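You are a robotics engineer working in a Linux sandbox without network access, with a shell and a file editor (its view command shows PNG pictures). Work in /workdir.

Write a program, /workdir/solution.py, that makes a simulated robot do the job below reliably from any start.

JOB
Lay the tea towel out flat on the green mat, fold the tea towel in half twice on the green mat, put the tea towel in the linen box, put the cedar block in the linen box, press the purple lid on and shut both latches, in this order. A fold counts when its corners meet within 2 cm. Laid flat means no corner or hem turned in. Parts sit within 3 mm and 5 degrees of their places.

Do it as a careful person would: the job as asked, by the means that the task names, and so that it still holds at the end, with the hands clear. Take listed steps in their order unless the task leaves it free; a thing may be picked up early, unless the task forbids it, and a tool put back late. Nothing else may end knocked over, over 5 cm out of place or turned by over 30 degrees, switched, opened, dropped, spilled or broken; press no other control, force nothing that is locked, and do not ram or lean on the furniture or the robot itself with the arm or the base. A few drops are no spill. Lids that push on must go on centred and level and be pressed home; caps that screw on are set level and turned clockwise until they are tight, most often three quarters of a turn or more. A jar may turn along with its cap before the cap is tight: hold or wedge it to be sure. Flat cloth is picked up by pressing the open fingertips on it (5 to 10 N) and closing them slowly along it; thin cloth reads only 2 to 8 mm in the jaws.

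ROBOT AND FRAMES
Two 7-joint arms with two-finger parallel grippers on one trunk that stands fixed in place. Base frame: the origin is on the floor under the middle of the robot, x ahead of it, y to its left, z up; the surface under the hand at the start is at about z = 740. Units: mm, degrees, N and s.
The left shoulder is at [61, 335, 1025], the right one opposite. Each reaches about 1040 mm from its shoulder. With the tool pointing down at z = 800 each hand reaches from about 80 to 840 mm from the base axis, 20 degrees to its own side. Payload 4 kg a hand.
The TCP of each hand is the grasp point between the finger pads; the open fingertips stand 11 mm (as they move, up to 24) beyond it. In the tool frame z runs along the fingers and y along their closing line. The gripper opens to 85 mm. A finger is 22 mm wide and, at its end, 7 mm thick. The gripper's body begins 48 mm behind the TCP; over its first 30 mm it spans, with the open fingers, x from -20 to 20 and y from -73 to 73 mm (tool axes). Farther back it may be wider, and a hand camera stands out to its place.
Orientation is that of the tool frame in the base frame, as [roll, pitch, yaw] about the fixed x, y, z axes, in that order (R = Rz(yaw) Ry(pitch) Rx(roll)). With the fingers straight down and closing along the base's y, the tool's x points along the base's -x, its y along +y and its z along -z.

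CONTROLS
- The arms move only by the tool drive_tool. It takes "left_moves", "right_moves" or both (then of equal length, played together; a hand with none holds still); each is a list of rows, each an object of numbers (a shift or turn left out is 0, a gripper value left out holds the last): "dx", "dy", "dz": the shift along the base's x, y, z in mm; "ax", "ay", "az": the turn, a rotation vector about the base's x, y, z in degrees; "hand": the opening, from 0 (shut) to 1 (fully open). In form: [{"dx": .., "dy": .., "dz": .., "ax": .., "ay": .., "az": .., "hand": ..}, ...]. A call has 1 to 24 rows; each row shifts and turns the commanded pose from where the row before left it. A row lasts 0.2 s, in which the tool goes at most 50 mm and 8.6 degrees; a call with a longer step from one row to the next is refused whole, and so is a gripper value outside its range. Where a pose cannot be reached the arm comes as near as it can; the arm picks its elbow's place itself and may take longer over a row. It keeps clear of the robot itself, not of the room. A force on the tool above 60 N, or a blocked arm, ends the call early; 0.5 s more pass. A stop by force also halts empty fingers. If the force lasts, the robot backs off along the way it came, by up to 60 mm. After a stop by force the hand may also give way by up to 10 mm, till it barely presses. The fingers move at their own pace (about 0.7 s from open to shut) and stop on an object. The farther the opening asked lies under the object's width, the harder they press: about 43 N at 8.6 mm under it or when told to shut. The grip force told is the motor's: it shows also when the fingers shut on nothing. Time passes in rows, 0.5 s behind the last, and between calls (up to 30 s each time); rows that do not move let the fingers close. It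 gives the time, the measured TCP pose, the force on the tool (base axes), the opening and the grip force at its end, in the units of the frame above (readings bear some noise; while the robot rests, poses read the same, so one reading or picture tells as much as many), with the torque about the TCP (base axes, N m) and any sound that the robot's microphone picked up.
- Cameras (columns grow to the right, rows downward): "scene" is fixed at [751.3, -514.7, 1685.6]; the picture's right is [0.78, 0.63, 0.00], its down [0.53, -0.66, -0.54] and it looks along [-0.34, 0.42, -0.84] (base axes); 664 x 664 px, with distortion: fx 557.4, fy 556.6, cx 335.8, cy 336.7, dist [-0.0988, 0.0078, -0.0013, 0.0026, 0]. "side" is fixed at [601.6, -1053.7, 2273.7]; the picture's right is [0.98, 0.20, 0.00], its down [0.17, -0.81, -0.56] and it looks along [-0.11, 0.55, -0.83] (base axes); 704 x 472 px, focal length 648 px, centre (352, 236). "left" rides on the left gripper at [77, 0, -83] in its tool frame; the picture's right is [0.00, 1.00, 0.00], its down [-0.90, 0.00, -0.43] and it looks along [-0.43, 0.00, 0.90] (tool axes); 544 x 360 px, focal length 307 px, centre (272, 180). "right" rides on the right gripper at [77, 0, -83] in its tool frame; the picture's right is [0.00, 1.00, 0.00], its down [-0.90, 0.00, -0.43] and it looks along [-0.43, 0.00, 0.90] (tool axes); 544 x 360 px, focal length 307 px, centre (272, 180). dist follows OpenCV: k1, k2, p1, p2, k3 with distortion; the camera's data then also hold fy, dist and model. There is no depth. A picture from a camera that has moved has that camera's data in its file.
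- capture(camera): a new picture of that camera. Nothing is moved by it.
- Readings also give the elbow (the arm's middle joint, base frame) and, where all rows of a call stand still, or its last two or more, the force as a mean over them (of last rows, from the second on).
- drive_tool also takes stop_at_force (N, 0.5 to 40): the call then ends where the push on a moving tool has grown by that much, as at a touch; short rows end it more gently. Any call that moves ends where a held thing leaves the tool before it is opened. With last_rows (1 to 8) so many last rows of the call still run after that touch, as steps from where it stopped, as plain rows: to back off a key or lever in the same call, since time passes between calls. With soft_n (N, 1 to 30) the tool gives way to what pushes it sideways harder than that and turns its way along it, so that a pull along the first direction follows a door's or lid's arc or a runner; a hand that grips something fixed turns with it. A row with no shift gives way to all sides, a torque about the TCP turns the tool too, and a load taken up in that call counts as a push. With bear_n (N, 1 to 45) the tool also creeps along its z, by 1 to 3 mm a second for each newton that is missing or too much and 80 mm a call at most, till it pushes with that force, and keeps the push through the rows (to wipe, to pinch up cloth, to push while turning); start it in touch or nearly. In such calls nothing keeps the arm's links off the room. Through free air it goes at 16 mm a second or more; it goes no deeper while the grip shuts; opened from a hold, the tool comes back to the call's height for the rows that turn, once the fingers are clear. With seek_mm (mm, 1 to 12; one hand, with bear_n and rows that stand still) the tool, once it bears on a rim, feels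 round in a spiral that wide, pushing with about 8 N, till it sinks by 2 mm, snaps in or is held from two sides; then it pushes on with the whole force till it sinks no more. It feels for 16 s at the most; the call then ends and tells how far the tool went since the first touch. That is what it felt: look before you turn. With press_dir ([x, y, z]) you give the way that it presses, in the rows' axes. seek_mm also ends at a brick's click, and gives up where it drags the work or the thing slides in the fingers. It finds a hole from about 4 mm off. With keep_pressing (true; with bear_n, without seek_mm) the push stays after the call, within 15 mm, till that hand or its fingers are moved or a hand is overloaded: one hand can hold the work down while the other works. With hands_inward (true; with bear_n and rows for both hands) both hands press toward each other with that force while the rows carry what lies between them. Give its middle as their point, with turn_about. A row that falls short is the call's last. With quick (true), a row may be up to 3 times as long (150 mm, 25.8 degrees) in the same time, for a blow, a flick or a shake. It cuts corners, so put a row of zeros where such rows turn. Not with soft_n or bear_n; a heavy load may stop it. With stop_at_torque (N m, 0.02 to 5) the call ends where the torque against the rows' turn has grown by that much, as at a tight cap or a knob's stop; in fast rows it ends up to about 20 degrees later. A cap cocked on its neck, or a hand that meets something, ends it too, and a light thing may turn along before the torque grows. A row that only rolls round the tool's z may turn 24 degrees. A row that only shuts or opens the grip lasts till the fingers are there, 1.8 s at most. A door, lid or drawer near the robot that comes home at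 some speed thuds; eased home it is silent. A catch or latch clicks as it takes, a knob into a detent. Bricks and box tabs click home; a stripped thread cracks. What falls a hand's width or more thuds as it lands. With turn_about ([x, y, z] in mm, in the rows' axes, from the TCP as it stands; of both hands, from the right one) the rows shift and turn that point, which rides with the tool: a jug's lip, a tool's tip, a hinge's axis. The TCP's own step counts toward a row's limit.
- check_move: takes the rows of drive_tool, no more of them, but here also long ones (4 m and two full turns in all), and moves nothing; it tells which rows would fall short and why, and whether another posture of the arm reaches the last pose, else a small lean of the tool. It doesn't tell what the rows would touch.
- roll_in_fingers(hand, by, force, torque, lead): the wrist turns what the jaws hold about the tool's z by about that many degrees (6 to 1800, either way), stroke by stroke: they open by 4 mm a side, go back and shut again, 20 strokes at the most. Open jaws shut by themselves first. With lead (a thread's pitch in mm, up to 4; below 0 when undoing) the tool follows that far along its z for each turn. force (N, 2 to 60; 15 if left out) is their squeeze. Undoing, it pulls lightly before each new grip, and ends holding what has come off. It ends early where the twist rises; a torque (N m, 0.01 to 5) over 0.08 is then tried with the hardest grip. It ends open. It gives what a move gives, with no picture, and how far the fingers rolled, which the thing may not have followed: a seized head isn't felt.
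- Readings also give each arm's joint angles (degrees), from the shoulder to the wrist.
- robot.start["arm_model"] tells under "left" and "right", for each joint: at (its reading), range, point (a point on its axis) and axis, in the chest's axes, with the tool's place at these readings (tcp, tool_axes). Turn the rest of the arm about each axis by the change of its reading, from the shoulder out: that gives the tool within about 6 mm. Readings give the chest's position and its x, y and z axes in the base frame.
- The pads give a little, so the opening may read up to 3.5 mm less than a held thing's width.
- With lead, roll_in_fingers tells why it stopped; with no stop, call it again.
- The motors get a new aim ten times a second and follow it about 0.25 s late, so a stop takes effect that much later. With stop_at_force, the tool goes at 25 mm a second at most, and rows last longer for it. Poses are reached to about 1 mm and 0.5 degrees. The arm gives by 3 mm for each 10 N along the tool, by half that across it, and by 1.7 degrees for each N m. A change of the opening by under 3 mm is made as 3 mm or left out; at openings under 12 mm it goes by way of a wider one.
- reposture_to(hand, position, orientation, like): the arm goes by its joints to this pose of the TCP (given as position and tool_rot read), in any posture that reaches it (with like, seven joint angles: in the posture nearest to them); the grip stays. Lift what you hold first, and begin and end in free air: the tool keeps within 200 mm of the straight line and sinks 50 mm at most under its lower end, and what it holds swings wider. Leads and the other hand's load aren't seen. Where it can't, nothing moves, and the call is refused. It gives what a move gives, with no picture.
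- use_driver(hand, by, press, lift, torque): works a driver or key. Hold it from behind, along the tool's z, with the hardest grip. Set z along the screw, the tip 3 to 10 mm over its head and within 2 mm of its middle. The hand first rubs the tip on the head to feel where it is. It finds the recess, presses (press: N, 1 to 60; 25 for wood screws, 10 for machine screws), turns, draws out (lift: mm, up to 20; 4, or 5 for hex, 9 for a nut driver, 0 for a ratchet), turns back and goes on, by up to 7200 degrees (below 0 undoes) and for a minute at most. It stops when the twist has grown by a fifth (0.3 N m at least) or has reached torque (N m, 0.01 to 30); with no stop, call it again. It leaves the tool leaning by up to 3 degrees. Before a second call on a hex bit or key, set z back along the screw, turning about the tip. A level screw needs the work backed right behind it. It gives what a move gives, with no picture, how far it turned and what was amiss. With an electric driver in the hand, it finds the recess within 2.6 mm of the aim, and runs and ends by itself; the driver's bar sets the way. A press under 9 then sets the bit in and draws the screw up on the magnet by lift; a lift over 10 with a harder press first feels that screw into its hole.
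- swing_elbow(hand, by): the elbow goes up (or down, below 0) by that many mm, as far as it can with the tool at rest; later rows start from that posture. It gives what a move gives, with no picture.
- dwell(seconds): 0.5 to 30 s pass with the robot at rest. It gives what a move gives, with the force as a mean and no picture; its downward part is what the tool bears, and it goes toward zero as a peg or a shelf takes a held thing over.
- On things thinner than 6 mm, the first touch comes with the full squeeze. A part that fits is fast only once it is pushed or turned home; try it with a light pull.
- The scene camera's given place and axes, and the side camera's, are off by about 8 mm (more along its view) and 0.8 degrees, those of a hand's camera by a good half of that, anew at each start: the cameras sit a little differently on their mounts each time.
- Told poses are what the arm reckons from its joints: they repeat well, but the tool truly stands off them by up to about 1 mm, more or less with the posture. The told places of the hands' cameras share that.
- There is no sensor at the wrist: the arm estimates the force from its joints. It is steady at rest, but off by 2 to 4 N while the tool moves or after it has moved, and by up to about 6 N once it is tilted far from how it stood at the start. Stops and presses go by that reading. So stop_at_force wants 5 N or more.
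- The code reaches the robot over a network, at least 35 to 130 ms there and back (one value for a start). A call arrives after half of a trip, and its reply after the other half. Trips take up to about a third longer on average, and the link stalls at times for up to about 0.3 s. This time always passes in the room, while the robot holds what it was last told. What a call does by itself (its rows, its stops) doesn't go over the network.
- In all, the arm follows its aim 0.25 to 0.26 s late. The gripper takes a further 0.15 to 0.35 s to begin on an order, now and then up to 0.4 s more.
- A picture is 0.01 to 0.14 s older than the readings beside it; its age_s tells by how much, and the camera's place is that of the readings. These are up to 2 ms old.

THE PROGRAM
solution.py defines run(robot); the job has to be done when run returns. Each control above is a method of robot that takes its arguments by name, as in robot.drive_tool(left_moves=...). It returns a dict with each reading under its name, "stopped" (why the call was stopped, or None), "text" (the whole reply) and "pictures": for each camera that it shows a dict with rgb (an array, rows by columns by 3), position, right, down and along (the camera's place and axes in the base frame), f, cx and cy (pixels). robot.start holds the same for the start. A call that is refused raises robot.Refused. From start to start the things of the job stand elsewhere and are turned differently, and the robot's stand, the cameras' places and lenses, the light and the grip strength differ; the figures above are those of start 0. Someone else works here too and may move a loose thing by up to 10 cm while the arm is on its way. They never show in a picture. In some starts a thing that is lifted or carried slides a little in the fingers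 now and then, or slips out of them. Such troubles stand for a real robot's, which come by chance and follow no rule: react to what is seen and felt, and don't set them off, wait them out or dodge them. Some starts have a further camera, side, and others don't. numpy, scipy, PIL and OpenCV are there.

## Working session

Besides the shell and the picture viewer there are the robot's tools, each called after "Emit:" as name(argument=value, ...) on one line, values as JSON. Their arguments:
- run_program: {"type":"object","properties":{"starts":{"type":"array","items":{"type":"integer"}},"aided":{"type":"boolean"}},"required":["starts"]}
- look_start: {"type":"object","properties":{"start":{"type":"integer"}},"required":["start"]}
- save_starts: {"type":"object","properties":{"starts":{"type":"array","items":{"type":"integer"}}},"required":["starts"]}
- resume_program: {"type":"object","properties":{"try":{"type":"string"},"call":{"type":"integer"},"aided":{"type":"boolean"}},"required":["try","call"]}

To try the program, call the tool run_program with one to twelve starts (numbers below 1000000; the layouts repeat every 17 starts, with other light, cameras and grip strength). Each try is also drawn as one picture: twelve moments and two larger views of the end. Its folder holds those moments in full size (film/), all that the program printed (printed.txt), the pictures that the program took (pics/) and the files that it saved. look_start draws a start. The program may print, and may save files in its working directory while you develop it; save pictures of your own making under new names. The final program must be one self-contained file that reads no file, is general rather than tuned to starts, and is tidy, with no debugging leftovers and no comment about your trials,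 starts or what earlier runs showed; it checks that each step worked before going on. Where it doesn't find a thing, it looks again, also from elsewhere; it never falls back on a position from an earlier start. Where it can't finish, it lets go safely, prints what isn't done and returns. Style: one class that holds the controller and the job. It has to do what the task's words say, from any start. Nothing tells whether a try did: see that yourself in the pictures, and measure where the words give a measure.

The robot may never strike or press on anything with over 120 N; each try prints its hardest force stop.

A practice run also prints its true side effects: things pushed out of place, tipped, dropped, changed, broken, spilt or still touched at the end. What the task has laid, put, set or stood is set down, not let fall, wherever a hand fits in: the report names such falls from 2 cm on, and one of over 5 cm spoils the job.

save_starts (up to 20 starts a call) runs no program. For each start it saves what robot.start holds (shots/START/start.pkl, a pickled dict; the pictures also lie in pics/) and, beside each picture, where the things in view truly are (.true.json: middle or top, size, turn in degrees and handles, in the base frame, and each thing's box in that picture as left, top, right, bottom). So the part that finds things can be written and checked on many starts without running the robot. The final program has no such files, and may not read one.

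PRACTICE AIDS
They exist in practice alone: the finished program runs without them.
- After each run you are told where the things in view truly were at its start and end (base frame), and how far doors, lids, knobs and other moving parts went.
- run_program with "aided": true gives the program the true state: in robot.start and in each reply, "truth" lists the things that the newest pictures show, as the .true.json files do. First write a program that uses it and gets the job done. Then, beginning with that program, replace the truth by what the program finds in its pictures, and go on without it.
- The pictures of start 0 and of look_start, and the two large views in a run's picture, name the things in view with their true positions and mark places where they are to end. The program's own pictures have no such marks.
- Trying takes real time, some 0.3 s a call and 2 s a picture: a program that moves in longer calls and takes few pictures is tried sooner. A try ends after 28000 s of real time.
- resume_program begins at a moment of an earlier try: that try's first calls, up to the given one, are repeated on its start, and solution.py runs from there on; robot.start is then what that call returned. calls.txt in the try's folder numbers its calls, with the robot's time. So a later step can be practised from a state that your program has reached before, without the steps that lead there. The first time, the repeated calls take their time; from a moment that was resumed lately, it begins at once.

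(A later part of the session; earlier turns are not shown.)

```bash
cd /workdir && cat src/54_fold.py src/70_pack.py src/80_job.py
```

```text
    # ---------------------------------------------------------------- folding the towel

    def look_close(self, hand):
        """The towel as a hovering hand sees it."""
        return self.see_towel(self.shoot(hand), self.mat[:2], (200, 250))

    def upright(self, hand, xy, z, yaw):
        """The pose that has the fingertips, opened for a pinch, round xy and z over the mat."""
        return self.at_tip(hand, np.r_[xy, MAT_Z + z], yaw, (0, 0), PINCH_WIDTH)

    def leave_crease(self, way):
        """Lets go of a crease that lies on the mat, so that it stays at the towel's edge."""
        self.grip(SIDE, 22)
        self.move({hand: [shifted(self.pose(hand), *way * 6, 10), shifted(self.pose(hand), *way * 15, 70)] for hand in SIDE}, step=15)

    def fold_ends(self, frame):
        """The first fold: the hands lift the towel by the middles of its long edges, and drape it down again
        with its ends together. Tells whether they held it to the end."""
        edges = dict(left=frame['places'][[1, 2]].mean(0), right=frame['places'][[0, 3]].mean(0))
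        angle = heading(edges['left'] - edges['right'])

        def grips():
            return {hand: self.upright(hand, edge - SIDE[hand] * 13 * toward(angle), 2, angle + 180) for hand, edge in edges.items()}

        for hand, pose in grips().items():
            self.hover({hand: pose})
        for hand, side in SIDE.items():
            towel = self.look_close(hand)
            if towel is None:
                return False
            edge = self.cloth_ends(towel, *self.middle_line(towel, edges[hand], angle))[int(side > 0)]
            self.say('edge middle', hand, edges[hand], edge)
            if norm(edge - edges[hand]) > 12:
                return False
            edges[hand] = edge
        angle = heading(edges['left'] - edges['right'])
        yaws = {hand: side * 180 + self.mat[2] for hand, side in SIDE.items()}
        if not (self.pinch(grips()) and self.carry(yaws, (self.span(), 0), [(0, 20, 60), (0, 50, 190), (0, 195, 210)], step=30)):
            return False
        line = (self.draw_taut(275) - 4, 0)
        self.peek('drape1')
        if not self.carry(yaws, line, [(0, 160, 185), (0, 95, 158), (0, 20, 112), (0, -65, 45), (0, -100, 8)], step=25):
            return False
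        self.leave_crease(toward(self.mat[2] - 90))
        self.send({'right': self.rest_pose('right')})
        return True

    def take_side(self, towel, turn, layers, insets, stances):
        """Takes the folded towel by the side that faces `turn` degrees from straight ahead, each hand at its inset
        from an end of that side. Returns the place on it midway between the hands, with the heading that it faces;
        None if they don't hold it."""
        middle, angle, _ = self.rectangle(towel['outline'])
        angle = self.mat[2] + turn + wrap(angle - self.mat[2], 90)
        out, along = toward(angle), toward(angle + 90)
        reach, length = (np.max((towel['outline'] - middle) @ axis) - 2 for axis in (out, along))
        edges = {hand: middle + out * reach + side * along * (length - insets[hand]) for hand, side in SIDE.items()}
        self.hover({hand: self.plan_sweep(hand, edge, -out, layers, stances[hand])[0][0] for hand, edge in edges.items()})
        for hand, side in SIDE.items():
            close = self.look_close(hand)
            if close is None:
                return None
            end = self.cloth_ends(close, edges[hand] - out * 25, heading(side * along))[1]
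            edge = self.cloth_ends(close, end - side * along * insets[hand], angle)[1]
            self.say('side', hand, edges[hand], edge)
            if norm(edge - edges[hand]) > 14:
                return None
            edges[hand] = edge
        if not self.gather_edge(edges, dict.fromkeys(SIDE, -out), layers):
            return None
        return np.r_[np.mean(list(edges.values()), 0), angle]

    def fold_sides(self, towel):
        """The second fold: the hands turn the far side over on to the near one. Tells whether they held it to the end."""
        origin = self.take_side(towel, 0, 2, dict(left=12, right=35), dict.fromkeys(SIDE, (90, 0, 0)))
        if origin is None:
            return False
        origin[:2] -= toward(origin[2]) * (self.rectangle(towel['outline'])[2][0] / 2 - 2)
        course = [(35, 0, 76), (0, 0, 80), (-55, 0, 60), (-85, 0, 28), (-95, 0, 12)]
        if not self.follow(self.stations({hand: self.pose(hand)[3] for hand in SIDE}, (0, self.span()), course, origin), 14):
            return False
        self.iron_hem(-toward(origin[2]))
        return True

    def iron_hem(self, outward):
        """Lets go of a hem of two layers that has been turned over, so that it springs open, and strokes it flat."""
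        tips = {hand: self.fingertips(hand) for hand in SIDE}
        self.grip(SIDE, 72)
        self.lift(SIDE, 45, step=20)
        self.peek('sprung')
        ways = {hand: [self.holding(hand, np.r_[tip + outward * on, MAT_Z + z], self.pose(hand)[3])
                       for on, z in ((-8, 47), (-8, 8), (20, 8), (48, 7))] for hand, tip in tips.items()}
        self.move({hand: way[0] for hand, way in ways.items()}, opening=0, settle=3)
        self.move({hand: way[1:] for hand, way in ways.items()}, step=9)
        self.move({hand: self.above(hand, self.pose(hand), 110) for hand in SIDE}, step=30)

    def fingertips(self, hand):
        """The x and y of the shut fingertips."""
        return self.backed(self.pose(hand), -finger_length(0))[:2]

    def lift_into_box(self, towel, box):
        """Takes the folded towel by its hems, with all corners in the left hand, and draws it over the rim and down
        on to the box's floor. Tells whether the hands held it to the end."""
        splay = dict(left=0, right=29)
        start = self.take_side(towel, 90, 4, dict(left=24, right=11),
                               {hand: (side * 180, side * splay[hand], 0) for hand, side in SIDE.items()})
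        if start is None:
            return False
        line = (0, norm(self.fingertips('left') - self.fingertips('right')))

        def stations(origin, course):
            yaws = {hand: side * 180 - 90 + origin[2] for hand, side in SIDE.items()}
            return self.stations(yaws, line, [(x, 0, z) for x, z in course], origin, splay)

        over = start - np.r_[toward(start[2]) * 125, 0]
        end = box + np.r_[turn2(box[2]) @ [-165, 0], 0]
        swing = [stations(over + (end - over) * share, [(0, 257)]) for share in np.linspace(0, 1, 6)]
        if not self.follow(stations(start, [(-110, 130), (-125, 257)]), 25):
            return False
        self.peek('up'); self.trace('up')
        if not self.follow({hand: [ways[hand][0] for ways in swing] for hand in SIDE}, 28):
            return False
        self.peek('over'); self.trace('over')
        if not self.follow(stations(end, [(0, 205), (55, 188), (105, 158), (145, 105), (175, 60), (200, 30), (236, 20)]), 16):
            return False
        self.trace('in'); self.peek('in')
        self.grip(SIDE, 22)
        self.move(stations(end, [(236, 120)]), step=20)
        return True

    def lies_folded(self, towel, size):
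        """Whether the towel lies on the mat as a clean rectangle, its size that of the fold with the bulge of its edges."""
        if towel is None:
            return False
        seen = self.rectangle(towel['outline'])[2]
        self.say('CHECK', seen, 100 * towel['area'] / np.prod(seen))
        return np.all(np.abs(seen - 7 - size) < 9) and towel['area'] > 0.955 * np.prod(seen) and self.over_mat(towel['outline'], -3).all()

    def lies_in_box(self, box):
        """Whether the towel's stripes show as one straight band on the floor of the box."""
        xy = self.grid(box[:2], (200, 170))
        tone, seen = self.sample(self.look_at('right', box, 330, -90), xy, TABLE_Z + 12)
        stripes = xy[ndimage.binary_opening(self.shows('stripe', tone) & seen, np.ones((3, 3)))]
        inside = stripes[np.all(np.abs((stripes - box[:2]) @ turn2(box[2])) < (125, 95), axis=1)]
        self.say('CHECK stripes', len(stripes), len(inside), len(inside) and self.rectangle(inside)[2])
        return len(inside) > 2000 and np.all(np.abs(self.rectangle(inside)[2] - (148, 48)) < 28)

    def pack_towel(self):
        """Lays the towel flat, folds it twice and puts it in the box. After each step it goes on from what it sees:
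        a towel that no longer lies folded is laid flat anew."""
        towel, folds = None, 0
        for _ in range(20):
            if folds == 2 and self.lies_folded(towel, TOWEL_SIZE / 2):
                box = self.find_box()
                held = self.lift_into_box(towel, box)
                self.say('STEP IN', held)
                if held and self.lies_in_box(self.find_box()):
                    self.res(3)
                    return
            elif folds and self.lies_folded(towel, (TOWEL_SIZE[1], TOWEL_SIZE[0] / 2)):
                held = self.fold_sides(towel)
                self.say('STEP F2', held)
                folds = 1 + held
            else:
                held = self.fold_ends(self.spread_towel(towel))
                self.say('STEP F1', held)
                folds = int(held)
            if not held:
                self.put_down()
            towel = self.look_at_mat()
            self.res(folds)
        raise Unfinished('the tea towel is not folded and in the box')

    # ---------------------------------------------------------------- the block

    def find_box(self):
        return self.find('box', self.see_box, 370, 90)

    def plan_block(self, block, box):
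        """The hand, its poses for taking the block and for setting it down, and the width that it grips.
        Both poses lean alike, across the closing line, so the block comes down as flat as it lay."""
        for slope, hand in itertools.product(range(0, 42, 3), SIDE):
            for turn, width in ((0, BLOCK_SIZE[1]), (180, BLOCK_SIZE[1]), (90, BLOCK_SIZE[0]), (270, BLOCK_SIZE[0])):
                height = 3 + 11 * math.sin(math.radians(slope))
                poses = [self.at_tip(hand, np.r_[xy, z + height], way + 180, toward(way) * slope, width) for xy, z, way in
                         ((block[:2], TABLE_Z, block[2] + turn), (box[:2], TABLE_Z + 4, self.bearing(hand, box)))]
                if abs(self.winding(hand, block, poses[0][3])) < 100 and all(
                        self.reaches(hand, pose[:3] + [0, 0, dz], pose[4:]) for pose in poses for dz in (0, 110)):
                    return hand, *poses, width
        raise Unfinished('the block is out of reach')

    def take_block(self, box):
        """Picks the block up; returns the plan for it, or None if it is not in the hand."""
        block = self.find('block', self.see_block, 330)
        for _ in range(3):
            hand, take, put, width = self.plan_block(block, box)
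            self.go({hand: shifted(take, dz=110)}, opening={hand: width + 32})
            self.travel({hand: self.backed(take, 45)})
            seen = self.see_block(self.shoot(hand), block, 70)
            if seen is None:
                return None
            moved, block = norm(seen[:2] - block[:2]) + abs(wrap(seen[2] - block[2], 180)) / 2, seen
            if moved < 8:
                break
        self.move({hand: take}, step=20)
        self.grip([hand], 0)
        self.lift([hand], 25, step=20)
        self.trace('block', [hand])
        if abs(self.opening(hand) - width + 2) < 6:
            return hand, put, width
        self.let_go(hand, width + 32)
        return None

    @staticmethod
    def backed(pose, distance):
        """The pose drawn back along the fingers."""
        return shifted(pose, *(-distance * tool_axes(pose[3], pose[4:])[:, 2]))

    def let_go(self, hand, width):
        """Sets down what the hand holds, opens the hand and lifts it clear."""
        if self.opening(hand) > 1:
            self.lift([hand], TABLE_Z + 20 - self.pose(hand)[2], step=5, stop_at_force=6)
        self.grip([hand], width)
        self.travel({hand: self.level(hand)})

    def block_in_box(self, box):
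        picture = self.look_at(self.nearer_hand(box), box, 370, SIDE[self.nearer_hand(box)] * 90)
        return any(patch['area'] > 700 and np.all(np.abs((patch['middle'] - box[:2]) @ turn2(box[2])) < (115, 85))
                   for patch in self.patches(picture, 'cedar', TABLE_Z + 30, box))

    def pack_block(self):
        for _ in range(5):
            box = self.find_box()
            plan = self.take_block(box)
            if plan is None:
                continue
            hand, put, width = plan
            if self.go({hand: shifted(put, dz=110)}, loaded=True) and self.opening(hand) > width / 2:
                self.move({hand: shifted(put, dz=45)}, step=25)
                self.let_go(hand, width + 14)
            if self.block_in_box(box):
                return
        raise Unfinished('the cedar block is not in the box')


    # ---------------------------------------------------------------- the whole job

    def get_ready(self):
        self.find_mat()
        self.calibrate()
        self.find_box()

    def stand_back(self):
        """Sets down whatever the hands hold, and takes them away."""
        for hand in SIDE:
            if self.opening(hand) > 0.6 and self.now[hand + '_gripper_force'] > 2:
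                self.let_go(hand, self.opening(hand) + 25)
        self.go({})

    def work(self):
        """Does the steps in their order; one that fails is begun anew, twice at the most."""
        steps = [('find the mat and the box', self.get_ready),
                 ('lay the tea towel flat, fold it twice and put it in the box', self.pack_towel),
                 ('put the cedar block in the box', self.pack_block),
                 ('press the lid on', self.put_lid_on),
                 ('shut both latches', self.shut_latches)]
        failures = 0
        while steps and failures < 3:
            try:
                steps[0][1]()
                self.say('STEP done', steps[0][0][:14])
                steps, failures = steps[1:], 0
            except (Unfinished, self.robot.Refused) as trouble:
                print('Trouble:', trouble)
                self.say('STEP trouble', trouble)
                failures += 1
                self.stand_back()
        self.stand_back()
        print('Not done: ' + '; '.join(words for words, _ in steps) if steps else 'The job is done.')
```

```bash
cd /workdir && cat dev/devjob.py dev/e60.py dev/e61.py dev/e62.py mk.sh dev/sum.sh dev/lg.sh
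```

```text
import time, pickle
class Dev(Job):
    def __init__(s, robot):
        s.logf = open('log.txt', 'w', buffering=1); s.t0 = time.time(); s.n = 0; s.truth = {}
        for t in robot.start.get('truth') or []: s.truth[t['name'] + ('_top' if 'top' in t else '')] = t
        if 'arm_model' not in robot.start:
            robot.start['arm_model'] = {h: {'point': [0, [61, 335 * k, 0]]} for h, k in SIDE.items()}
        super().__init__(robot)
    def restore(s, st):
        s.white = {k: np.array(v) for k, v in st['white'].items()}; s.mount_error = {k: np.array(v) for k, v in st['mount_error'].items()}
        s.mat = np.array(st['mat']); s.mat_size = np.array(st['mat_size'])
    def resume(s):
        st = STS[min(STS, key=lambda t: abs(t - s.now['time_s']))]; s.restore(st); s.say('resumed', st['name']); return st['name']
    def say(s, *a):
        f = lambda x: np.round(x, 1).tolist() if isinstance(x, (np.ndarray, float)) else x
        print(f"[{s.now['time_s']:.0f}s {time.time()-s.t0:.0f}r]", *map(f, a), file=s.logf)
    def trace(s, tag, hands=('left', 'right')):
        L = s.now
        s.say(tag, *[f"{h[0].upper()} {np.round(s.pose(h)).astype(int).tolist()} z={L[h+'_position'][2]} F={L[h+'_ft_force']} w={L[h+'_gripper_width']} g={L[h+'_gripper_force']:.0f} j={[int(v) for v in L[h+'_joint angles']]}".replace(', ', ',') for h in hands], (L['stopped'] or '')[8:40])
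    def drive(s, rows, **o):
        ok = super().drive(rows, **o)
        t = s.now['text'].split('time_s')[0].strip()
        if (t or not ok) and 'as much as was asked' not in (s.now['stopped'] or ''): s.say('NOTE', (t or s.now['stopped'])[:260].replace('\n', ' | '))
        for k in s.now:
            if 'sound' in k or 'heard' in k or 'micro' in k: s.say('SOUND', k, s.now[k])
        return ok
    def move(s, ways, *a, **o):
        ok = super().move(ways, *a, **o)
        if not ok and not s.now['stopped']:
            for h, w in ways.items():
                e = s.pose(h) - np.atleast_2d(w)[-1]
                if norm(e[:3]) > 10 or norm(e[3:]) > 5: s.say('SHORT', h, np.atleast_2d(w)[-1], 'err', e, [int(v) for v in s.now[h + '_joint angles']], s.pose(h))
            s.say('TEXT', [l[:200] for l in s.now['text'].split(chr(10)) if not l.startswith(('left_', 'right_', 'time_s', 'chest', 'truth'))][:3])
        return ok
    def shoot(s, cam, tag=''):
        rep = s.robot.capture(camera=cam); p = rep['pictures'][cam]
        for t in rep.get('truth') or []: s.truth[t['name'] + ('_top' if 'top' in t else '')] = t
        s.n += 1
        tag = tag or sys._getframe(1).f_code.co_name
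        t = [t for t in rep.get('truth') or [] if t['name'] == 'tea towel']
        s.say('cap', s.n, cam, tag, *([str(np.array(t[0]['own_corners'], int).tolist()).replace(' ', ''), t[0]['lies_open'], t[0]['top_z']] if t and tag != 'calibrate' else []))
        q = s.develop(cam, p)
        if cam in SIDE: s.last_picture = q
        pickle.dump(dict(p, truth=rep.get('truth'), tag=tag, cam=cam, last={k: v for k, v in s.now.items() if k not in ('pictures', 'text', 'truth')},
                         white=s.white, mount_error=s.mount_error, mat=s.mat, mat_size=s.mat_size, box=getattr(s, 'box', None)), open(f'c{s.n:03d}.pkl', 'wb'))
        return q
    def tl(s, cam='scene', tag='x'):
        s.shoot(cam, tag); T = s.truth
        if T: s.say(tag, 'lid', T['linen box lid']['centre'], T['linen box lid']['yaw'], T['linen box lid']['tilt'], 'box', T['linen box']['centre'], T['linen box']['yaw'], 'latches', T['linen box right latch']['now'], T['linen box left latch']['now'])
    def res(s, k):
        if 'tea towel' not in s.truth: return
        c = np.array(s.truth['tea towel']['own_corners']); d = np.linalg.norm(c[:, None] - c, axis=2)
        s.say(f'RES{k}', np.r_[d[0, 1], d[3, 2]] if k == 1 else np.r_[d[0, 1], d[3, 2], d[0, 3], d[1, 2], d.max()])
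    def tired(s):
        if s.now['time_s'] > s.limit: raise TimeoutError
    def peek(s, tag): s.shoot('scene', tag)
import sys
import os,re
def run(robot):
    s = Dev(robot); s.limit = 400
    n = int(re.search(r'start(\d+)', os.getcwd()).group(1)) if re.search(r'start(\d+)', os.getcwd()) else int(robot.start['left_position'][0])
    s.variant = -1 if n % 3 == 0 else 1
    s.say('variant', s.variant, os.getcwd())
    try:
        s.work(); s.tl()
    except Exception:
        import traceback; s.say(traceback.format_exc()[-600:])
def run(robot):
    s = Dev(robot); s.limit = 400
    old = s.pack_block
    def pack_block():
        try:
            if not hasattr(s, 'ironed'):
                s.ironed = True
                box = s.places['box']; c = np.array(s.truth['tea towel']['own_corners']).mean(0)
                at = np.clip((c[:2] - box[:2]) @ turn2(box[2]) - [8, 6], (0, 0), (100, 62))
                way = [s.holding('left', np.r_[box[:2] + turn2(box[2]) @ (at + [on, 0]), MAT_Z + z], 90) for on, z in ((-42, 110), (-42, 13), (0, 12))]
                s.go({'left': way[0]}, opening={'left': 0})
                s.move({'left': way[1]}, step=20); s.move({'left': way[2]}, step=8); s.press(['left'], 6, 3); s.trace('ironed', ['left'])
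                s.lift(['left'], 100, step=30); s.find_box(); s.res(4); s.say('box', box, s.places['box'])
        except Unfinished as e: s.say('no iron', e)
        old()
    s.pack_block = pack_block
    try:
        s.work(); s.tl(); s.res(5)
    except Exception:
        import traceback; s.say(traceback.format_exc()[-600:])
def run(robot):
    s = Dev(robot); s.resume()
    try:
        t = s.see_towel(s.shoot('left'), s.mat[:2], (230, 290))
        s.places['box'] = s.mat + [35, -348, 0]
        box = s.find_box()
        old = s.layer_left
        def layer_left(*a):
            if old(*a): raise TimeoutError
        s.layer_left = layer_left
        s.say('IN', s.lift_into_box(t, box))
        s.lies_in_box(s.find_box()); s.res(3); s.say(box, s.places['box'])
    except Exception:
        import traceback; s.say(traceback.format_exc()[-300:])
#!/bin/sh
cd /workdir; cat src/[0-8]*.py dev/devjob.py dev/st.py dev/$1.py > solution.py; python3 -m py_compile solution.py; date
#!/bin/sh
cd /workdir; for r in $(ls -d runs/$1_start* | sort -t t -k3 -n); do echo "== ${r##*start}: $(grep -E "\] frame|STAND|covered|PULL|IRON|STEP|\] edge \[|put down|heap|RES|Error|Unfinished:|KIND|LAYER|SHORT|NOTE|CHECK" $r/log.txt | sed -E 's/\[([0-9]+)s [0-9]+r\]/\1/; s/^[0-9]+ frame \[\[.*\]\] dent ([0-9]+)\.[0-9] lack (-?[0-9]+)\.[0-9] bare .* share ([0-9]+).*/d\1 l\2 s\3/; s/^[0-9]+ PULL.*/P/; s/^[0-9]+ IRON.*/I/; s/edge \[.*/E/; s/^[0-9]+ KIND /K/; s/heap.*/heap/; s/^[0-9]+ STAND (.).* (l|r)[a-z]+ ([0-9]+).*/\1\2\3/; s/^[0-9]+ covered (l|r)[a-z]+ /c\1/; s/ done (.{7}).*/ \1/; s/(RES[0-9] \[[^]]*\]).*/\1/; s/, /,/g; s/STEP //; s/^[0-9]+ (LAYER|RES|SHORT \w+|NOTE .{30})/\1/; s/(SHORT \w+|NOTE .{30}).*/\1/; s/\.[0-9]//g' | tr '\n' '|' | cut -c1-${2:-900})"; done
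#!/bin/sh
grep -vE "TEXT|look_at |look_close" /workdir/runs/$1/log.txt | cut -d']' -f2- | sed -E 's/ j=\[[^]]*\]//g' | cut -c1-${2:-190}
```

```bash
cd /workdir && sh dev/sum.sh 061 1500 | grep -E "^== (75|78|73|81)"
```

```text
== 73: 16 find th|21 heap|d8 l53 s81|K3|d5 l6 s100|I|d10 l-1 s101|K3|d7 l4 s101|I|d4 l4 s101|K3|d2 l2 s102|sl3|sr7|ll0|lr1|I|d3 l0 s102|sl3|sr10|ll1|lr1|K3|d8 l2 s101|sl0|sr8|ll11|lr1|I|I|d8 l2 s101|P|d3 l1 s102|sl0|sr8|ll7|lr1|K3|d2 l13 s100|    if s.now['time_s'] > s.limit: raise TimeoutError|TimeoutError|
== 75: 26 find th|29 heap|d11 l48 s82|K3|d3 l11 s99|P|d3 l11 s100|K3|d8 l8 s101|I|d9 l5 s102|K3|d11 l22 s99|I|d9 l16 s101|K3|d9 l50 s87|K3|d11 l7 s100|I|d16 l7 s101|K3|d13 l14 s96|    if s.now['time_s'] > s.limit: raise TimeoutError|TimeoutError|
== 78: 25 find th|30 heap|110 put down ['left']|d6 l54 s83|K3|d16 l8 s100|K3|d5 l7 s101|sl14|sr0|ll1|lr2|I|d3 l-0 s103|P|d2 l0 s103|sl13|sr1|ll1|lr1|K3|d21 l16 s98|I|I|d19 l16 s98|    if s.now['time_s'] > s.limit: raise TimeoutError|TimeoutError|
== 81: 38 find th|49 heap|129 put down ['left']|d10 l47 s81|K3|d1 l1 s102|sl5|sr8|ll4|lr2|I|d2 l0 s103|sl4|sr12|ll3|lr1|K3|d0 l1 s103|sl3|sr3|ll6|lr2|I|d0 l1 s103|sl4|sr4|ll6|lr2|    if s.now['time_s'] > s.limit: raise TimeoutError|TimeoutError|
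```

```bash
cd /workdir && sh dev/lg.sh 061_start75 170 | grep -E "frame|TURN|cap .* look_at_mat|IRON|PULL|corner \[|ends|put down" | head -50
```

```text
 corner [664.7, 72.0] -150.0 [664.2, 70.5]
 ends [379.8, -63.3, 743.0] [([337.0, -50.0], False)]
 cap 16 left look_at_mat [[500,161,749],[496,-187,764],[334,-236,748],[299,152,744]] 0.8 772.0
 frame [[299.0, 156.0], [532.0, 177.0], [552.0, -187.0], [332.0, -242.0]] dent 11.5 lack 48.0 bare [3.8, 2.8, 0.0, 0.0] share 82.9 gaps [1.8, 3.0, 14.9, 1.3]
 TURN -1 [([299.0, 156.0], 0.38), ([332.0, -242.0], 0.0)]
 cap 20 left look_at_mat [[244,167,744],[273,-224,744],[542,-207,749],[514,165,754]] 1.0 756.0
 frame [[245.0, 169.0], [519.0, 175.0], [541.0, -205.0], [276.0, -225.0]] dent 3.2 lack 11.3 bare [3.4, 3.0, 2.3, 3.6] share 99.9 gaps [1.6, 3.6, 0.7, 2.0]
 PULL -1 [-144.0, 108.8] [-120.5, -170.8] [-4.0, -0.0] [-27.0, -0.0]
 cap 21 left look_at_mat [[244,167,744],[273,-226,744],[542,-207,750],[513,165,754]] 1.0 756.0
 frame [[244.0, 167.0], [518.0, 174.0], [542.0, -206.0], [276.0, -226.0]] dent 3.6 lack 11.3 bare [3.7, 3.0, 2.3, 4.0] share 100.1 gaps [0.5, 3.9, 1.0, 1.6]
 TURN -1 [([244.0, 167.0], 0.37), ([276.0, -226.0], 0.4)]
 cap 25 left look_at_mat [[517,179,760],[532,-209,762],[270,-227,748],[257,158,744]] 1.0 762.0
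 frame [[250.0, 172.0], [523.0, 185.0], [539.0, -212.0], [273.0, -225.0]] dent 8.1 lack 8.7 bare [0.0, 4.0, 2.9, 3.6] share 101.5 gaps [13.0, 3.0, 1.1, 0.7]
 IRON left [250.0, 171.7] 13.0
 cap 26 left look_at_mat [[519,182,757],[532,-209,762],[269,-227,749],[260,156,744]] 1.0 762.0
 frame [[248.0, 172.0], [525.0, 186.0], [542.0, -213.0], [273.0, -226.0]] dent 9.6 lack 5.7 bare [0.0, 3.8, 3.1, 3.8] share 102.1 gaps [14.9, 2.5, 1.0, 0.5]
 TURN -1 [([248.0, 172.0], 0.0), ([273.0, -226.0], 0.38)]
 cap 30 left look_at_mat [[248,169,744],[283,-211,744],[537,-207,744],[517,152,751]] 1.0 757.0
 frame [[250.0, 169.0], [528.0, 172.0], [536.0, -208.0], [284.0, -230.0]] dent 11.5 lack 22.4 bare [3.8, 0.0, 0.0, 2.5] share 99.5 gaps [0.5, 16.8, 1.5, 2.1]
 IRON left [528.0, 171.6] 16.8
 cap 31 left look_at_mat [[267,190,744],[288,-193,744],[541,-206,744],[532,174,744]] 1.0 753.0
 frame [[267.0, 189.0], [531.0, 194.0], [544.0, -204.0], [285.0, -210.0]] dent 9.1 lack 16.3 bare [3.9, 0.0, 0.0, 2.4] share 101.5 gaps [0.0, 14.5, 2.9, 2.1]
 TURN -1 [([267.0, 189.0], 0.39), ([285.0, -210.0], 0.24)]
 cap 35 left look_at_mat [[476,176,749],[480,-213,746],[286,-239,750],[260,145,748]] 0.9 761.0
 frame [[251.0, 157.0], [494.0, 181.0], [512.0, -215.0], [289.0, -237.0]] dent 9.7 lack 50.5 bare [0.0, 3.2, 2.8, 2.6] share 87.7 gaps [13.1, 2.5, 0.7, 4.0]
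 TURN -1 [([251.0, 157.0], 0.0), ([289.0, -237.0], 0.26)]
 cap 39 left look_at_mat [[243,172,744],[262,-216,744],[531,-206,744],[514,161,744]] 1.0 756.0
 frame [[242.0, 173.0], [518.0, 180.0], [532.0, -204.0], [262.0, -217.0]] dent 11.8 lack 7.7 bare [3.8, 0.0, 0.0, 3.6] share 100.2 gaps [1.1, 17.0, 2.9, 3.5]
 IRON left [518.1, 180.2] 17.0
 cap 40 left look_at_mat [[259,191,744],[269,-201,744],[537,-199,744],[523,180,744]] 1.0 754.0
 frame [[258.0, 192.0], [538.0, 199.0], [536.0, -197.0], [269.0, -200.0]] dent 16.8 lack 7.5 bare [3.9, 0.0, 2.8, 3.7] share 101.4 gaps [0.7, 23.3, 1.1, 2.5]
 TURN -1 [([258.0, 192.0], 0.39), ([269.0, -200.0], 0.37)]
 cap 44 left look_at_mat [[525,173,759],[495,-184,745],[231,-192,747],[266,189,751]] 1.0 766.0
 frame [[258.0, 203.0], [530.0, 178.0], [494.0, -198.0], [232.0, -190.0]] dent 13.2 lack 14.5 bare [0.0, 3.9, 0.0, 0.0] share 96.1 gaps [12.8, 2.8, 2.8, 3.2]
    held = self.fold_ends(self.spread_towel(towel))
```

```bash
cd /workdir && python3 dev/t_caps.py 061 420 4 75:16,20,25,26,30,31,39,40 && echo ok
```

```text
ok
```

View /workdir/v/a.png

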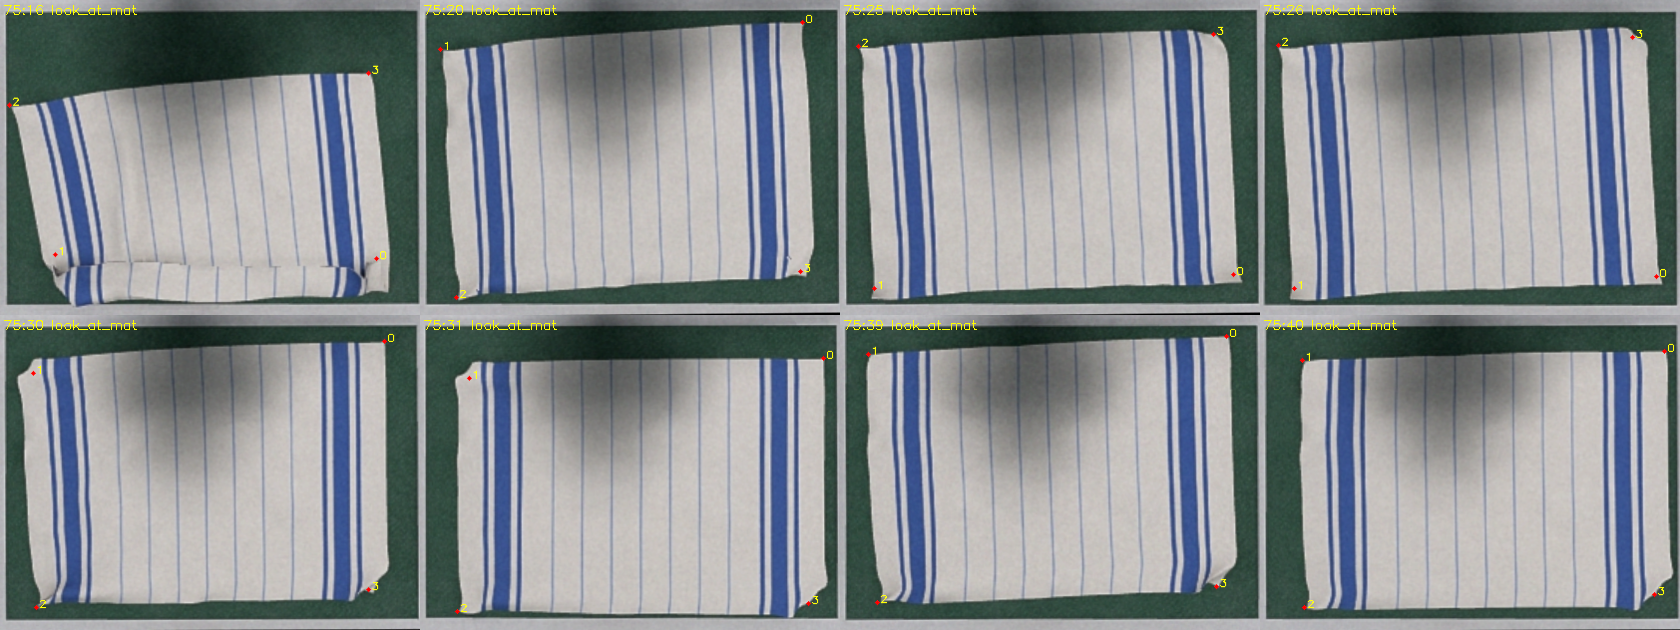

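```bash
cd /workdir && cat dev/t_f1.py | head -40; ls runs | sed 's/_start.*//' | sort | uniq -c | tail -16 | tr '\n' ';'; python3 dev/t_f1.py 055 056 057 058 059 060 061 2>&1 | cut -c1-170 | tail -50
```

```text
import re,glob,sys,json,numpy as np
# fold 1: right-hand corners (far, near) and left-hand corners at FLAT, and the result
for run in sys.argv[1:]:
  for r in sorted(glob.glob(f'runs/{run}_*')):
    txt=open(r+'/log.txt').read(); parts=txt.split('STEP FLAT')
    for a,b in zip(parts,parts[1:]):
        res=re.search(r'RES1 (\[.*?\])',b)
        if not res: continue
        i,c=re.findall(r'cap (\d+) \w+ look_at_mat (\[\[\S+) ',a)[-1]; c=np.array(json.loads(c)); m=c.mean(0)
        k=[int(np.argmax((c-m)[:,:2]@v)) for v in ([1,-1],[-1,-1],[1,1],[-1,1])]
        e=np.array(json.loads(re.findall(r'look_at_mat (\[\[\S+) ',b[:res.start()])[-1]))
        acts=''.join(x[0] for x in re.findall(r'\] (TURN|IRON|PULL)',a[-6000:]))
        g=re.findall(r'gaps (\[.*?\])',a)
        print(r[5:],i,acts[-5:],'FR',k[0],c[k[0],2]-744,'NR',k[1],c[k[1],2]-744,'FL',c[k[2],2]-744,'NL',c[k[3],2]-744,g and g[-1],'| far b-t',(e[k[0]]-e[k[2]]).tolist(),'near',(e[k[1]]-e[k[3]]).tolist())
      1 049;      1 050;      1 051;      1 052;      1 053;     12 054;     10 055;     12 056;      1 057;      1 058;     12 059;     12 060;     12 061;      1 062;      1 063;      1 064;055_start60 32 TTTTP FR 2 10 NR 1 14 FL 0 NL 13 [] | far b-t [7, -2, -2] near [0, -1, -11]
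055_start61 29 TPT FR 2 4 NR 1 17 FL 8 NL 9 [] | far b-t [4, -6, -4] near [5, -3, -6]
055_start63 28 TTPT FR 1 7 NR 2 7 FL 3 NL 13 [] | far b-t [-3, -2, -5] near [-10, -2, -15]
055_start64 24 TTP FR 1 2 NR 2 2 FL 5 NL 7 [] | far b-t [4, 1, -10] near [-1, 0, -8]
055_start67 20 TP FR 1 0 NR 2 13 FL 8 NL 15 [] | far b-t [-2, -1, -4] near [-9, -3, -15]
056_start1 20 T FR 2 3 NR 1 1 FL 0 NL 0 [] | far b-t [1, -5, -1] near [2, -4, 0]
056_start10 24 TT FR 1 0 NR 2 4 FL 6 NL 1 [] | far b-t [-3, -5, -3] near [-5, -4, -5]
056_start16 20 T FR 2 10 NR 1 2 FL 0 NL 0 [] | far b-t [1, -4, -1] near [4, -1, -1]
056_start3 24 TT FR 1 15 NR 2 11 FL 8 NL 10 [] | far b-t [-1, -3, -9] near [-6, 2, -14]
056_start56 33 TTTTP FR 1 0 NR 2 0 FL 6 NL 10 [] | far b-t [-2, -5, -6] near [-10, 6, -10]
056_start6 21 TP FR 2 13 NR 1 0 FL 0 NL 0 [] | far b-t [5, -1, -2] near [3, 1, -1]
056_start68 30 TPTTP FR 2 9 NR 1 0 FL 14 NL 3 [] | far b-t [20, 3, -17] near [3, -2, -2]
059_start1 21 T FR 2 4 NR 1 0 FL 0 NL 0 [1.6, 3.5, 1.5, 1.6] | far b-t [2, -19, 3] near [5, -3, -1]
059_start11 21 TI FR 2 11 NR 1 20 FL 0 NL 1 [0.1, 2.2, 1.0, 1.0] | far b-t [15, -1, -2] near [17, 15, -1]
059_start12 22 TP FR 2 6 NR 1 0 FL 12 NL 4 [0.5, 0.0, 2.0, 2.5] | far b-t [7, -1, -16] near [2, -3, -6]
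059_start14 27 TITI FR 1 2 NR 2 8 FL 8 NL 8 [1.8, 0.0, 0.7, 0.5] | far b-t [-5, -1, -7] near [-7, -1, -12]
059_start2 20 T FR 2 4 NR 1 0 FL 7 NL 5 [0.5, 1.0, 0.7, 0.5] | far b-t [6, -2, -2] near [2, -2, -4]
059_start22 30 TTIT FR 2 11 NR 1 0 FL 0 NL 1 [0.0, 4.5, 1.0, 2.8] | far b-t [4, 0, -2] near [3, -5, -2]
059_start3 21 T FR 2 9 NR 1 1 FL 0 NL 0 [0.0, 3.5, 1.0, 2.0] | far b-t [3, 1, -2] near [5, -2, -2]
059_start33 22 TP FR 2 5 NR 1 0 FL 0 NL 0 [1.0, 1.0, 0.7, 0.5] | far b-t [4, -2, -1] near [4, -1, -1]
059_start5 26 TIT FR 1 4 NR 2 0 FL 0 NL 10 [3.6, 2.0, 0.5, 1.1] | far b-t [-5, -3, -1] near [15, -2, -10]
059_start7 21 T FR 2 7 NR 1 5 FL 1 NL 2 [0.5, 0.5, 1.0, 1.0] | far b-t [6, -4, -1] near [2, -2, -3]
059_start8 21 T FR 2 11 NR 1 2 FL 0 NL 0 [1.9, 2.9, 1.0, 1.0] | far b-t [4, -2, -1] near [3, 2, 0]
060_start1 22 TI FR 2 7 NR 1 0 FL 11 NL 0 [1.0, 0.0, 2.0, 1.1] | far b-t [10, -3, -18] near [6, -1, -2]
060_start11 38 ITITI FR 1 16 NR 2 6 FL 14 NL 8 [2.0, 1.4, 3.6, 3.4] | far b-t [-16, -17, -14] near [-3, -2, -12]
060_start12 22 TI FR 2 0 NR 1 0 FL 0 NL 0 [0.0, 4.1, 1.4, 0.7] | far b-t [5, 0, -2] near [3, -1, -2]
060_start14 26 TTP FR 1 14 NR 2 8 FL 1 NL 12 [3.2, 1.6, 3.6, 2.1] | far b-t [-22, -18, -8] near [-11, -4, -14]
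060_start16 27 TI FR 3 15 NR 0 0 FL 13 NL 0 [0.0, 0.5, 1.5, 2.8] | far b-t [-15, -19, -17] near [2, -6, -1]
060_start2 34 TTTPT FR 1 2 NR 2 2 FL 5 NL 0 [0.5, 2.1, 1.1, 1.1] | far b-t [-2, -6, -6] near [-2, -3, 0]
060_start3 21 T FR 2 16 NR 1 2 FL 0 NL 1 [0.5, 1.0, 2.1, 0.5] | far b-t [4, -1, -2] near [3, -2, -3]
060_start5 27 TITI FR 1 16 NR 2 0 FL 0 NL 8 [1.4, 2.2, 1.5, 1.6] | far b-t [-22, -19, -1] near [-8, -3, -8]
060_start6 26 TTP FR 1 16 NR 2 5 FL 0 NL 0 [1.1, 3.2, 1.6, 0.5] | far b-t [-17, -19, -6] near [-3, 2, -2]
060_start7 27 TIPT FR 1 13 NR 2 7 FL 10 NL 0 [3.4, 2.1, 1.5, 0.7] | far b-t [-4, -4, -4] near [-6, -1, -1]
060_start8 21 T FR 2 10 NR 1 2 FL 0 NL 0 [1.6, 3.5, 2.0, 0.5] | far b-t [6, 0, -6] near [6, -1, -2]
060_start9 26 TITI FR 1 0 NR 2 0 FL 14 NL 9 [2.2, 3.5, 3.6, 1.0] | far b-t [0, -5, -5] near [-5, -4, -12]
061_start70 34 TTTI FR 2 4 NR 1 0 FL 11 NL 0 [0.5, 1.1, 2.0, 1.1] | far b-t [8, -3, -9] near [4, -5, -2]
061_start71 21 T FR 2 14 NR 1 2 FL 13 NL 0 [0.0, 2.0, 2.0, 1.8] | far b-t [4, -2, -7] near [6, -3, -2]
061_start72 21 T FR 2 0 NR 1 1 FL 3 NL 0 [0.5, 1.8, 2.5, 0.5] | far b-t [2, -2, 0] near [3, -3, -2]
061_start74 21 T FR 2 7 NR 1 1 FL 2 NL 0 [1.5, 0.5, 2.0, 0.0] | far b-t [6, -1, -6] near [3, -1, -2]
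061_start76 39 T FR 3 11 NR 0 0 FL 7 NL 0 [0.5, 1.6, 2.1, 0.5] | far b-t [-19, -18, -8] near [-6, -1, -1]
061_start77 21 T FR 2 9 NR 1 0 FL 2 NL 4 [0.5, 2.2, 1.1, 0.5] | far b-t [2, -2, -5] near [3, -1, -3]
061_start79 34 TITT FR 2 10 NR 1 0 FL 0 NL 0 [1.4, 2.5, 1.0, 1.4] | far b-t [1, -1, -1] near [2, -4, -2]
061_start80 21 T FR 2 0 NR 1 1 FL 0 NL 2 [2.3, 2.2, 2.5, 2.1] | far b-t [2, -1, -1] near [2, -2, -3]
```

```bash
cd /workdir && cat dev/t_st.py | head -30; python3 dev/t_st.py 061 2>&1 | grep -E "short right|sr" | cut -c1-120 | head -40
```

```text
import re,glob,sys,json,numpy as np
for run in sys.argv[1:]:
  for r in sorted(glob.glob(f'runs/{run}_*')):
    L=open(r+'/log.txt').read().split('\n'); out=[]
    for i,l in enumerate(L):
        m=re.search(r'STAND (\w+) (\w+) (\S+) (\[.*\])',l)
        if m:
            c=np.array(json.loads(re.search(r'(\[\[\S+) ',L[i-1]).group(1))); d=c-c.mean(0)
            v=[1 if m[1]=='short' else -1,1 if m[2]=='left' else -1]; k=int(np.argmax(d[:,:2]@v))
            out.append(f"{'F' if v[0]>0 else 'N'}{m[2][0].upper()}{'t' if k%2 else '-'} h{c[k,2]-744} g{float(m[3]):.0f}")
            if len(out)==4:
                nxt=next((x for x in L[i+1:] if re.search('FLAT|IRON|TURN|PULL',x)),''); res=''
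                if 'FLAT' in nxt: res=next((re.search(r'RES[01].*',x)[0] for x in L[i:] if re.search('RES[01]',x)),'')
                print(r[-2:],re.search(r'cap (\d+)',L[i-1])[1],' | '.join(out),res); out=[]
```

```bash
cd /workdir && python3 dev/t_st.py 061 2>&1 | cut -c1-110 | head -40
```

```text
70 33 FLt h12 g6 | FR- h4 g3 | NL- h0 g1 | NRt h0 g1 
70 38 FLt h11 g6 | FR- h4 g4 | NL- h0 g1 | NRt h0 g1 RES1 [6.7, 12.4]
71 25 FLt h13 g3 | FR- h14 g4 | NL- h0 g1 | NRt h2 g4 RES1 [7.0, 8.3]
72 25 FLt h3 g3 | FR- h0 g3 | NL- h0 g0 | NRt h1 g1 RES1 [4.7, 2.8]
73 35 FLt h4 g4 | FR- h19 g7 | NL- h0 g1 | NRt h0 g1 
73 40 FLt h4 g4 | FR- h17 g11 | NL- h0 g1 | NRt h0 g2 
73 48 FL- h0 g0 | FRt h13 g8 | NLt h11 g11 | NR- h0 g2 
73 54 FL- h0 g1 | FRt h13 g8 | NLt h9 g7 | NR- h0 g2 
74 25 FLt h2 g3 | FR- h7 g5 | NL- h0 g2 | NRt h1 g1 RES1 [3.7, 8.5]
76 26 FLt h0 g1 | FR- h8 g4 | NL- h0 g1 | NRt h4 g3 RES0 [52.2, 22.0, 127.8, 183.0, 183.0]
76 43 FL- h7 g4 | FRt h11 g5 | NLt h0 g1 | NR- h0 g0 RES1 [6.2, 27.4]
77 25 FLt h2 g5 | FR- h9 g4 | NL- h4 g2 | NRt h0 g0 RES1 [4.4, 5.7]
78 34 FLt h19 g14 | FR- h2 g0 | NL- h1 g1 | NRt h0 g2 
78 40 FLt h16 g14 | FR- h4 g2 | NL- h0 g1 | NRt h0 g1 
79 25 FLt h0 g7 | FR- h11 g4 | NL- h0 g2 | NRt h6 g5 
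79 38 FLt h0 g4 | FR- h10 g3 | NL- h0 g1 | NRt h0 g3 RES1 [4.9, 1.7]
80 25 FLt h0 g3 | FR- h0 g1 | NL- h2 g2 | NRt h1 g2 RES1 [4.1, 2.4]
81 32 FL- h5 g6 | FRt h18 g8 | NLt h3 g4 | NR- h2 g3 
81 37 FL- h5 g4 | FRt h18 g12 | NLt h3 g4 | NR- h2 g1 
81 45 FLt h11 g3 | FR- h10 g3 | NL- h5 g6 | NRt h0 g2 
81 50 FLt h11 g5 | FR- h10 g5 | NL- h5 g6 | NRt h0 g2 
```

```bash
cd /workdir && grep -vE "look_at |look_close" runs/061_start77/log.txt | sed -n '/STEP F2/,$p' | cut -d']' -f2- | cut -c1-330 | head -24; echo; grep -E "pressed|up |over |in " runs/064_start72/log.txt | grep -v cap | cut -c1-300
```

```text
 STEP F2 True
 cap 35 left look_at_mat [[254,60,749],[255,61,746],[257,57,758],[252,60,756]] 0.3 759.0
 RES2 [3.3, 6.2, 7.3, 12.8, 12.8]
 CHECK [203.0, 142.0] 99.1
 ELBOW left [-5.1, 27.8, 48.0, 88.9, -21.1, 73.1, 35.7] [259.0, 355.0, 1395.0] [-23.9, 23.2, 18.0, 88.6, -7.3, 69.4, 22.7] [210.9, 403.1, 1410.9] None
 side left [269.1, 63.8] [264.1, 61.8]
 side right [372.1, 63.8] [369.1, 63.8]
 swept L [263,26,770,180,6,-10] z=770.3 F=[0.6,3.7,9.1] w=4.0 g=35 j=[53,32,-2,132,21,3,-77] R [376,30,772,-180,-22,-9] z=772.4 F=[-1.6,4.5,8.1] w=7.6 g=32 j=[57,58,28,73,-30,78,-23] 
 cap 39 left layer_left [[255,-13,807],[278,31,798],[269,-11,830],[252,-12,808]] 0.2 831.0
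 covered left 205
 cap 40 right layer_left [[255,-13,807],[277,30,799],[269,-10,830],[252,-12,807]] 0.2 831.0
 covered right 6
 SHORT left [261.0, -62.2, 1024.0, 180.0, 6.0, -0.0] err [0.1, 6.7, -55.3, 0.0, -0.1, -0.0] [56, 20, -13, 97, 11, 61, -74] [261.1, -55.5, 968.7, 180.0, 5.9, -0.0]
 SHORT right [378.7, -62.2, 1022.3, -180.0, -22.0, 0.0] err [-0.6, 5.7, -41.2, -0.0, 0.1, 0.1] [50, 33, 31, 80, -24, 91, -16] [378.1, -56.5, 981.1, -180.0, -21.9, 0.1]
 TEXT ['left hand out of reach, approached as far as the arm can: row 8 (row 8: the arm would meet the other arm; short by 13.0 mm and 0.0 degrees)', "left joints allow a turn about the tool's z of: [180.0, -110.0]", "right joints allow a turn about the tool's z of: [0.0, -270.0]"]
 SHORT left [261.0, -62.2, 1024.0, 180.0, 6.0, -0.0] err [0.0, 5.8, -42.7, 0.0, -0.1, -0.0] [56, 19, -13, 95, 11, 63, -73] [261.0, -56.4, 981.3, 180.0, 5.9, -0.0]
 SHORT right [378.7, -62.2, 1022.3, -180.0, -22.0, 0.0] err [0.2, 4.0, -28.7, 0.1, -0.1, 0.1] [50, 32, 31, 79, -23, 93, -17] [378.9, -58.2, 993.6, -179.9, -22.1, 0.1]
 TEXT ['left hand out of reach, approached as far as the arm can: row 1 (row 1: the arm would meet the other arm; short by 6.0 mm and 0.0 degrees)', "left joints allow a turn about the tool's z of: [30.0, -110.0]", "right joints allow a turn about the tool's z of: [0.0, -270.0]"]
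 SHORT left [261.0, -62.2, 1024.0, 180.0, 6.0, -0.0] err [0.5, 5.0, -38.4, 0.1, 0.1, -0.1] [56, 19, -13, 95, 11, 63, -73] [261.5, -57.2, 985.6, 180.1, 6.1, -0.1]
 SHORT right [378.7, -62.2, 1022.3, -180.0, -22.0, 0.0] err [-0.7, 2.2, -14.7, 0.0, -0.2, -0.0] [51, 32, 33, 78, -24, 96, -16] [378.0, -60.0, 1007.6, -180.0, -22.2, -0.0]
 TEXT ['left hand out of reach, approached as far as the arm can: row 1 (row 1: the arm would meet the other arm; short by 17.0 mm and 0.0 degrees)', "left joints allow a turn about the tool's z of: [170.0, -110.0]", "right joints allow a turn about the tool's z of: [0.0, -270.0]"]
 SHORT left [261.0, -62.2, 1024.0, 180.0, 6.0, -0.0] err [1.2, 4.5, -34.4, 0.1, 0.2, -0.2] [56, 19, -13, 94, 11, 64, -73] [262.2, -57.7, 989.6, 180.1, 6.2, -0.2]
 TEXT ['left hand out of reach, approached as far as the arm can: row 1 (row 1: the arm would meet the other arm; short by 16.0 mm and 0.0 degrees)', "left joints allow a turn about the tool's z of: [180.0, -110.0]", "right joints allow a turn about the tool's z of: [0.0, -270.0]"]
 STEP IN False

[284s 39r] pressed L [263,86,765,182,0,-4] z=765.0 F=[0.1,0.0,9.0] w=56.8 g=1 j=[44,32,-4,133,-1,10,-48] R [375,94,766,-177,-29,-5] z=766.3 F=[-0.9,-0.2,9.3] w=58.4 g=2 j=[48,64,10,58,-24,84,-30] 
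[291s 123r] up L [268,-15,1024,182,0,0] z=1024.5 F=[3.3,1.3,-0.9] w=7.1 g=35 j=[57,14,-1,93,0,71,-61] R [380,-10,1023,-177,-29,-1] z=1022.6 F=[-3.0,1.5,-1.0] w=6.9 g=34 j=[40,38,12,62,-21,105,-27] 
[295s 168r] over L [258,-269,1023,90,0,0] z=1023.0 F=[-0.2,0.0,-0.3] w=6.4 g=33 j=[66,50,-19,33,15,97,13] R [262,-380,1020,-270,0,29] z=1020.4 F=[2.4,3.4,-1.2] w=4.8 g=26 j=[0,0,46,119,-20,82,-37] 
[302s 251r] in L [494,-266,788,90,3,-5] z=787.8 F=[-0.1,-3.6,0.3] w=6.4 g=33 j=[49,71,-17,31,16,72,31] R [496,-379,785,-270,0,29] z=784.9 F=[0.3,4.3,0.7] w=4.8 g=27 j=[-3,50,33,100,-55,68,-22] 
```

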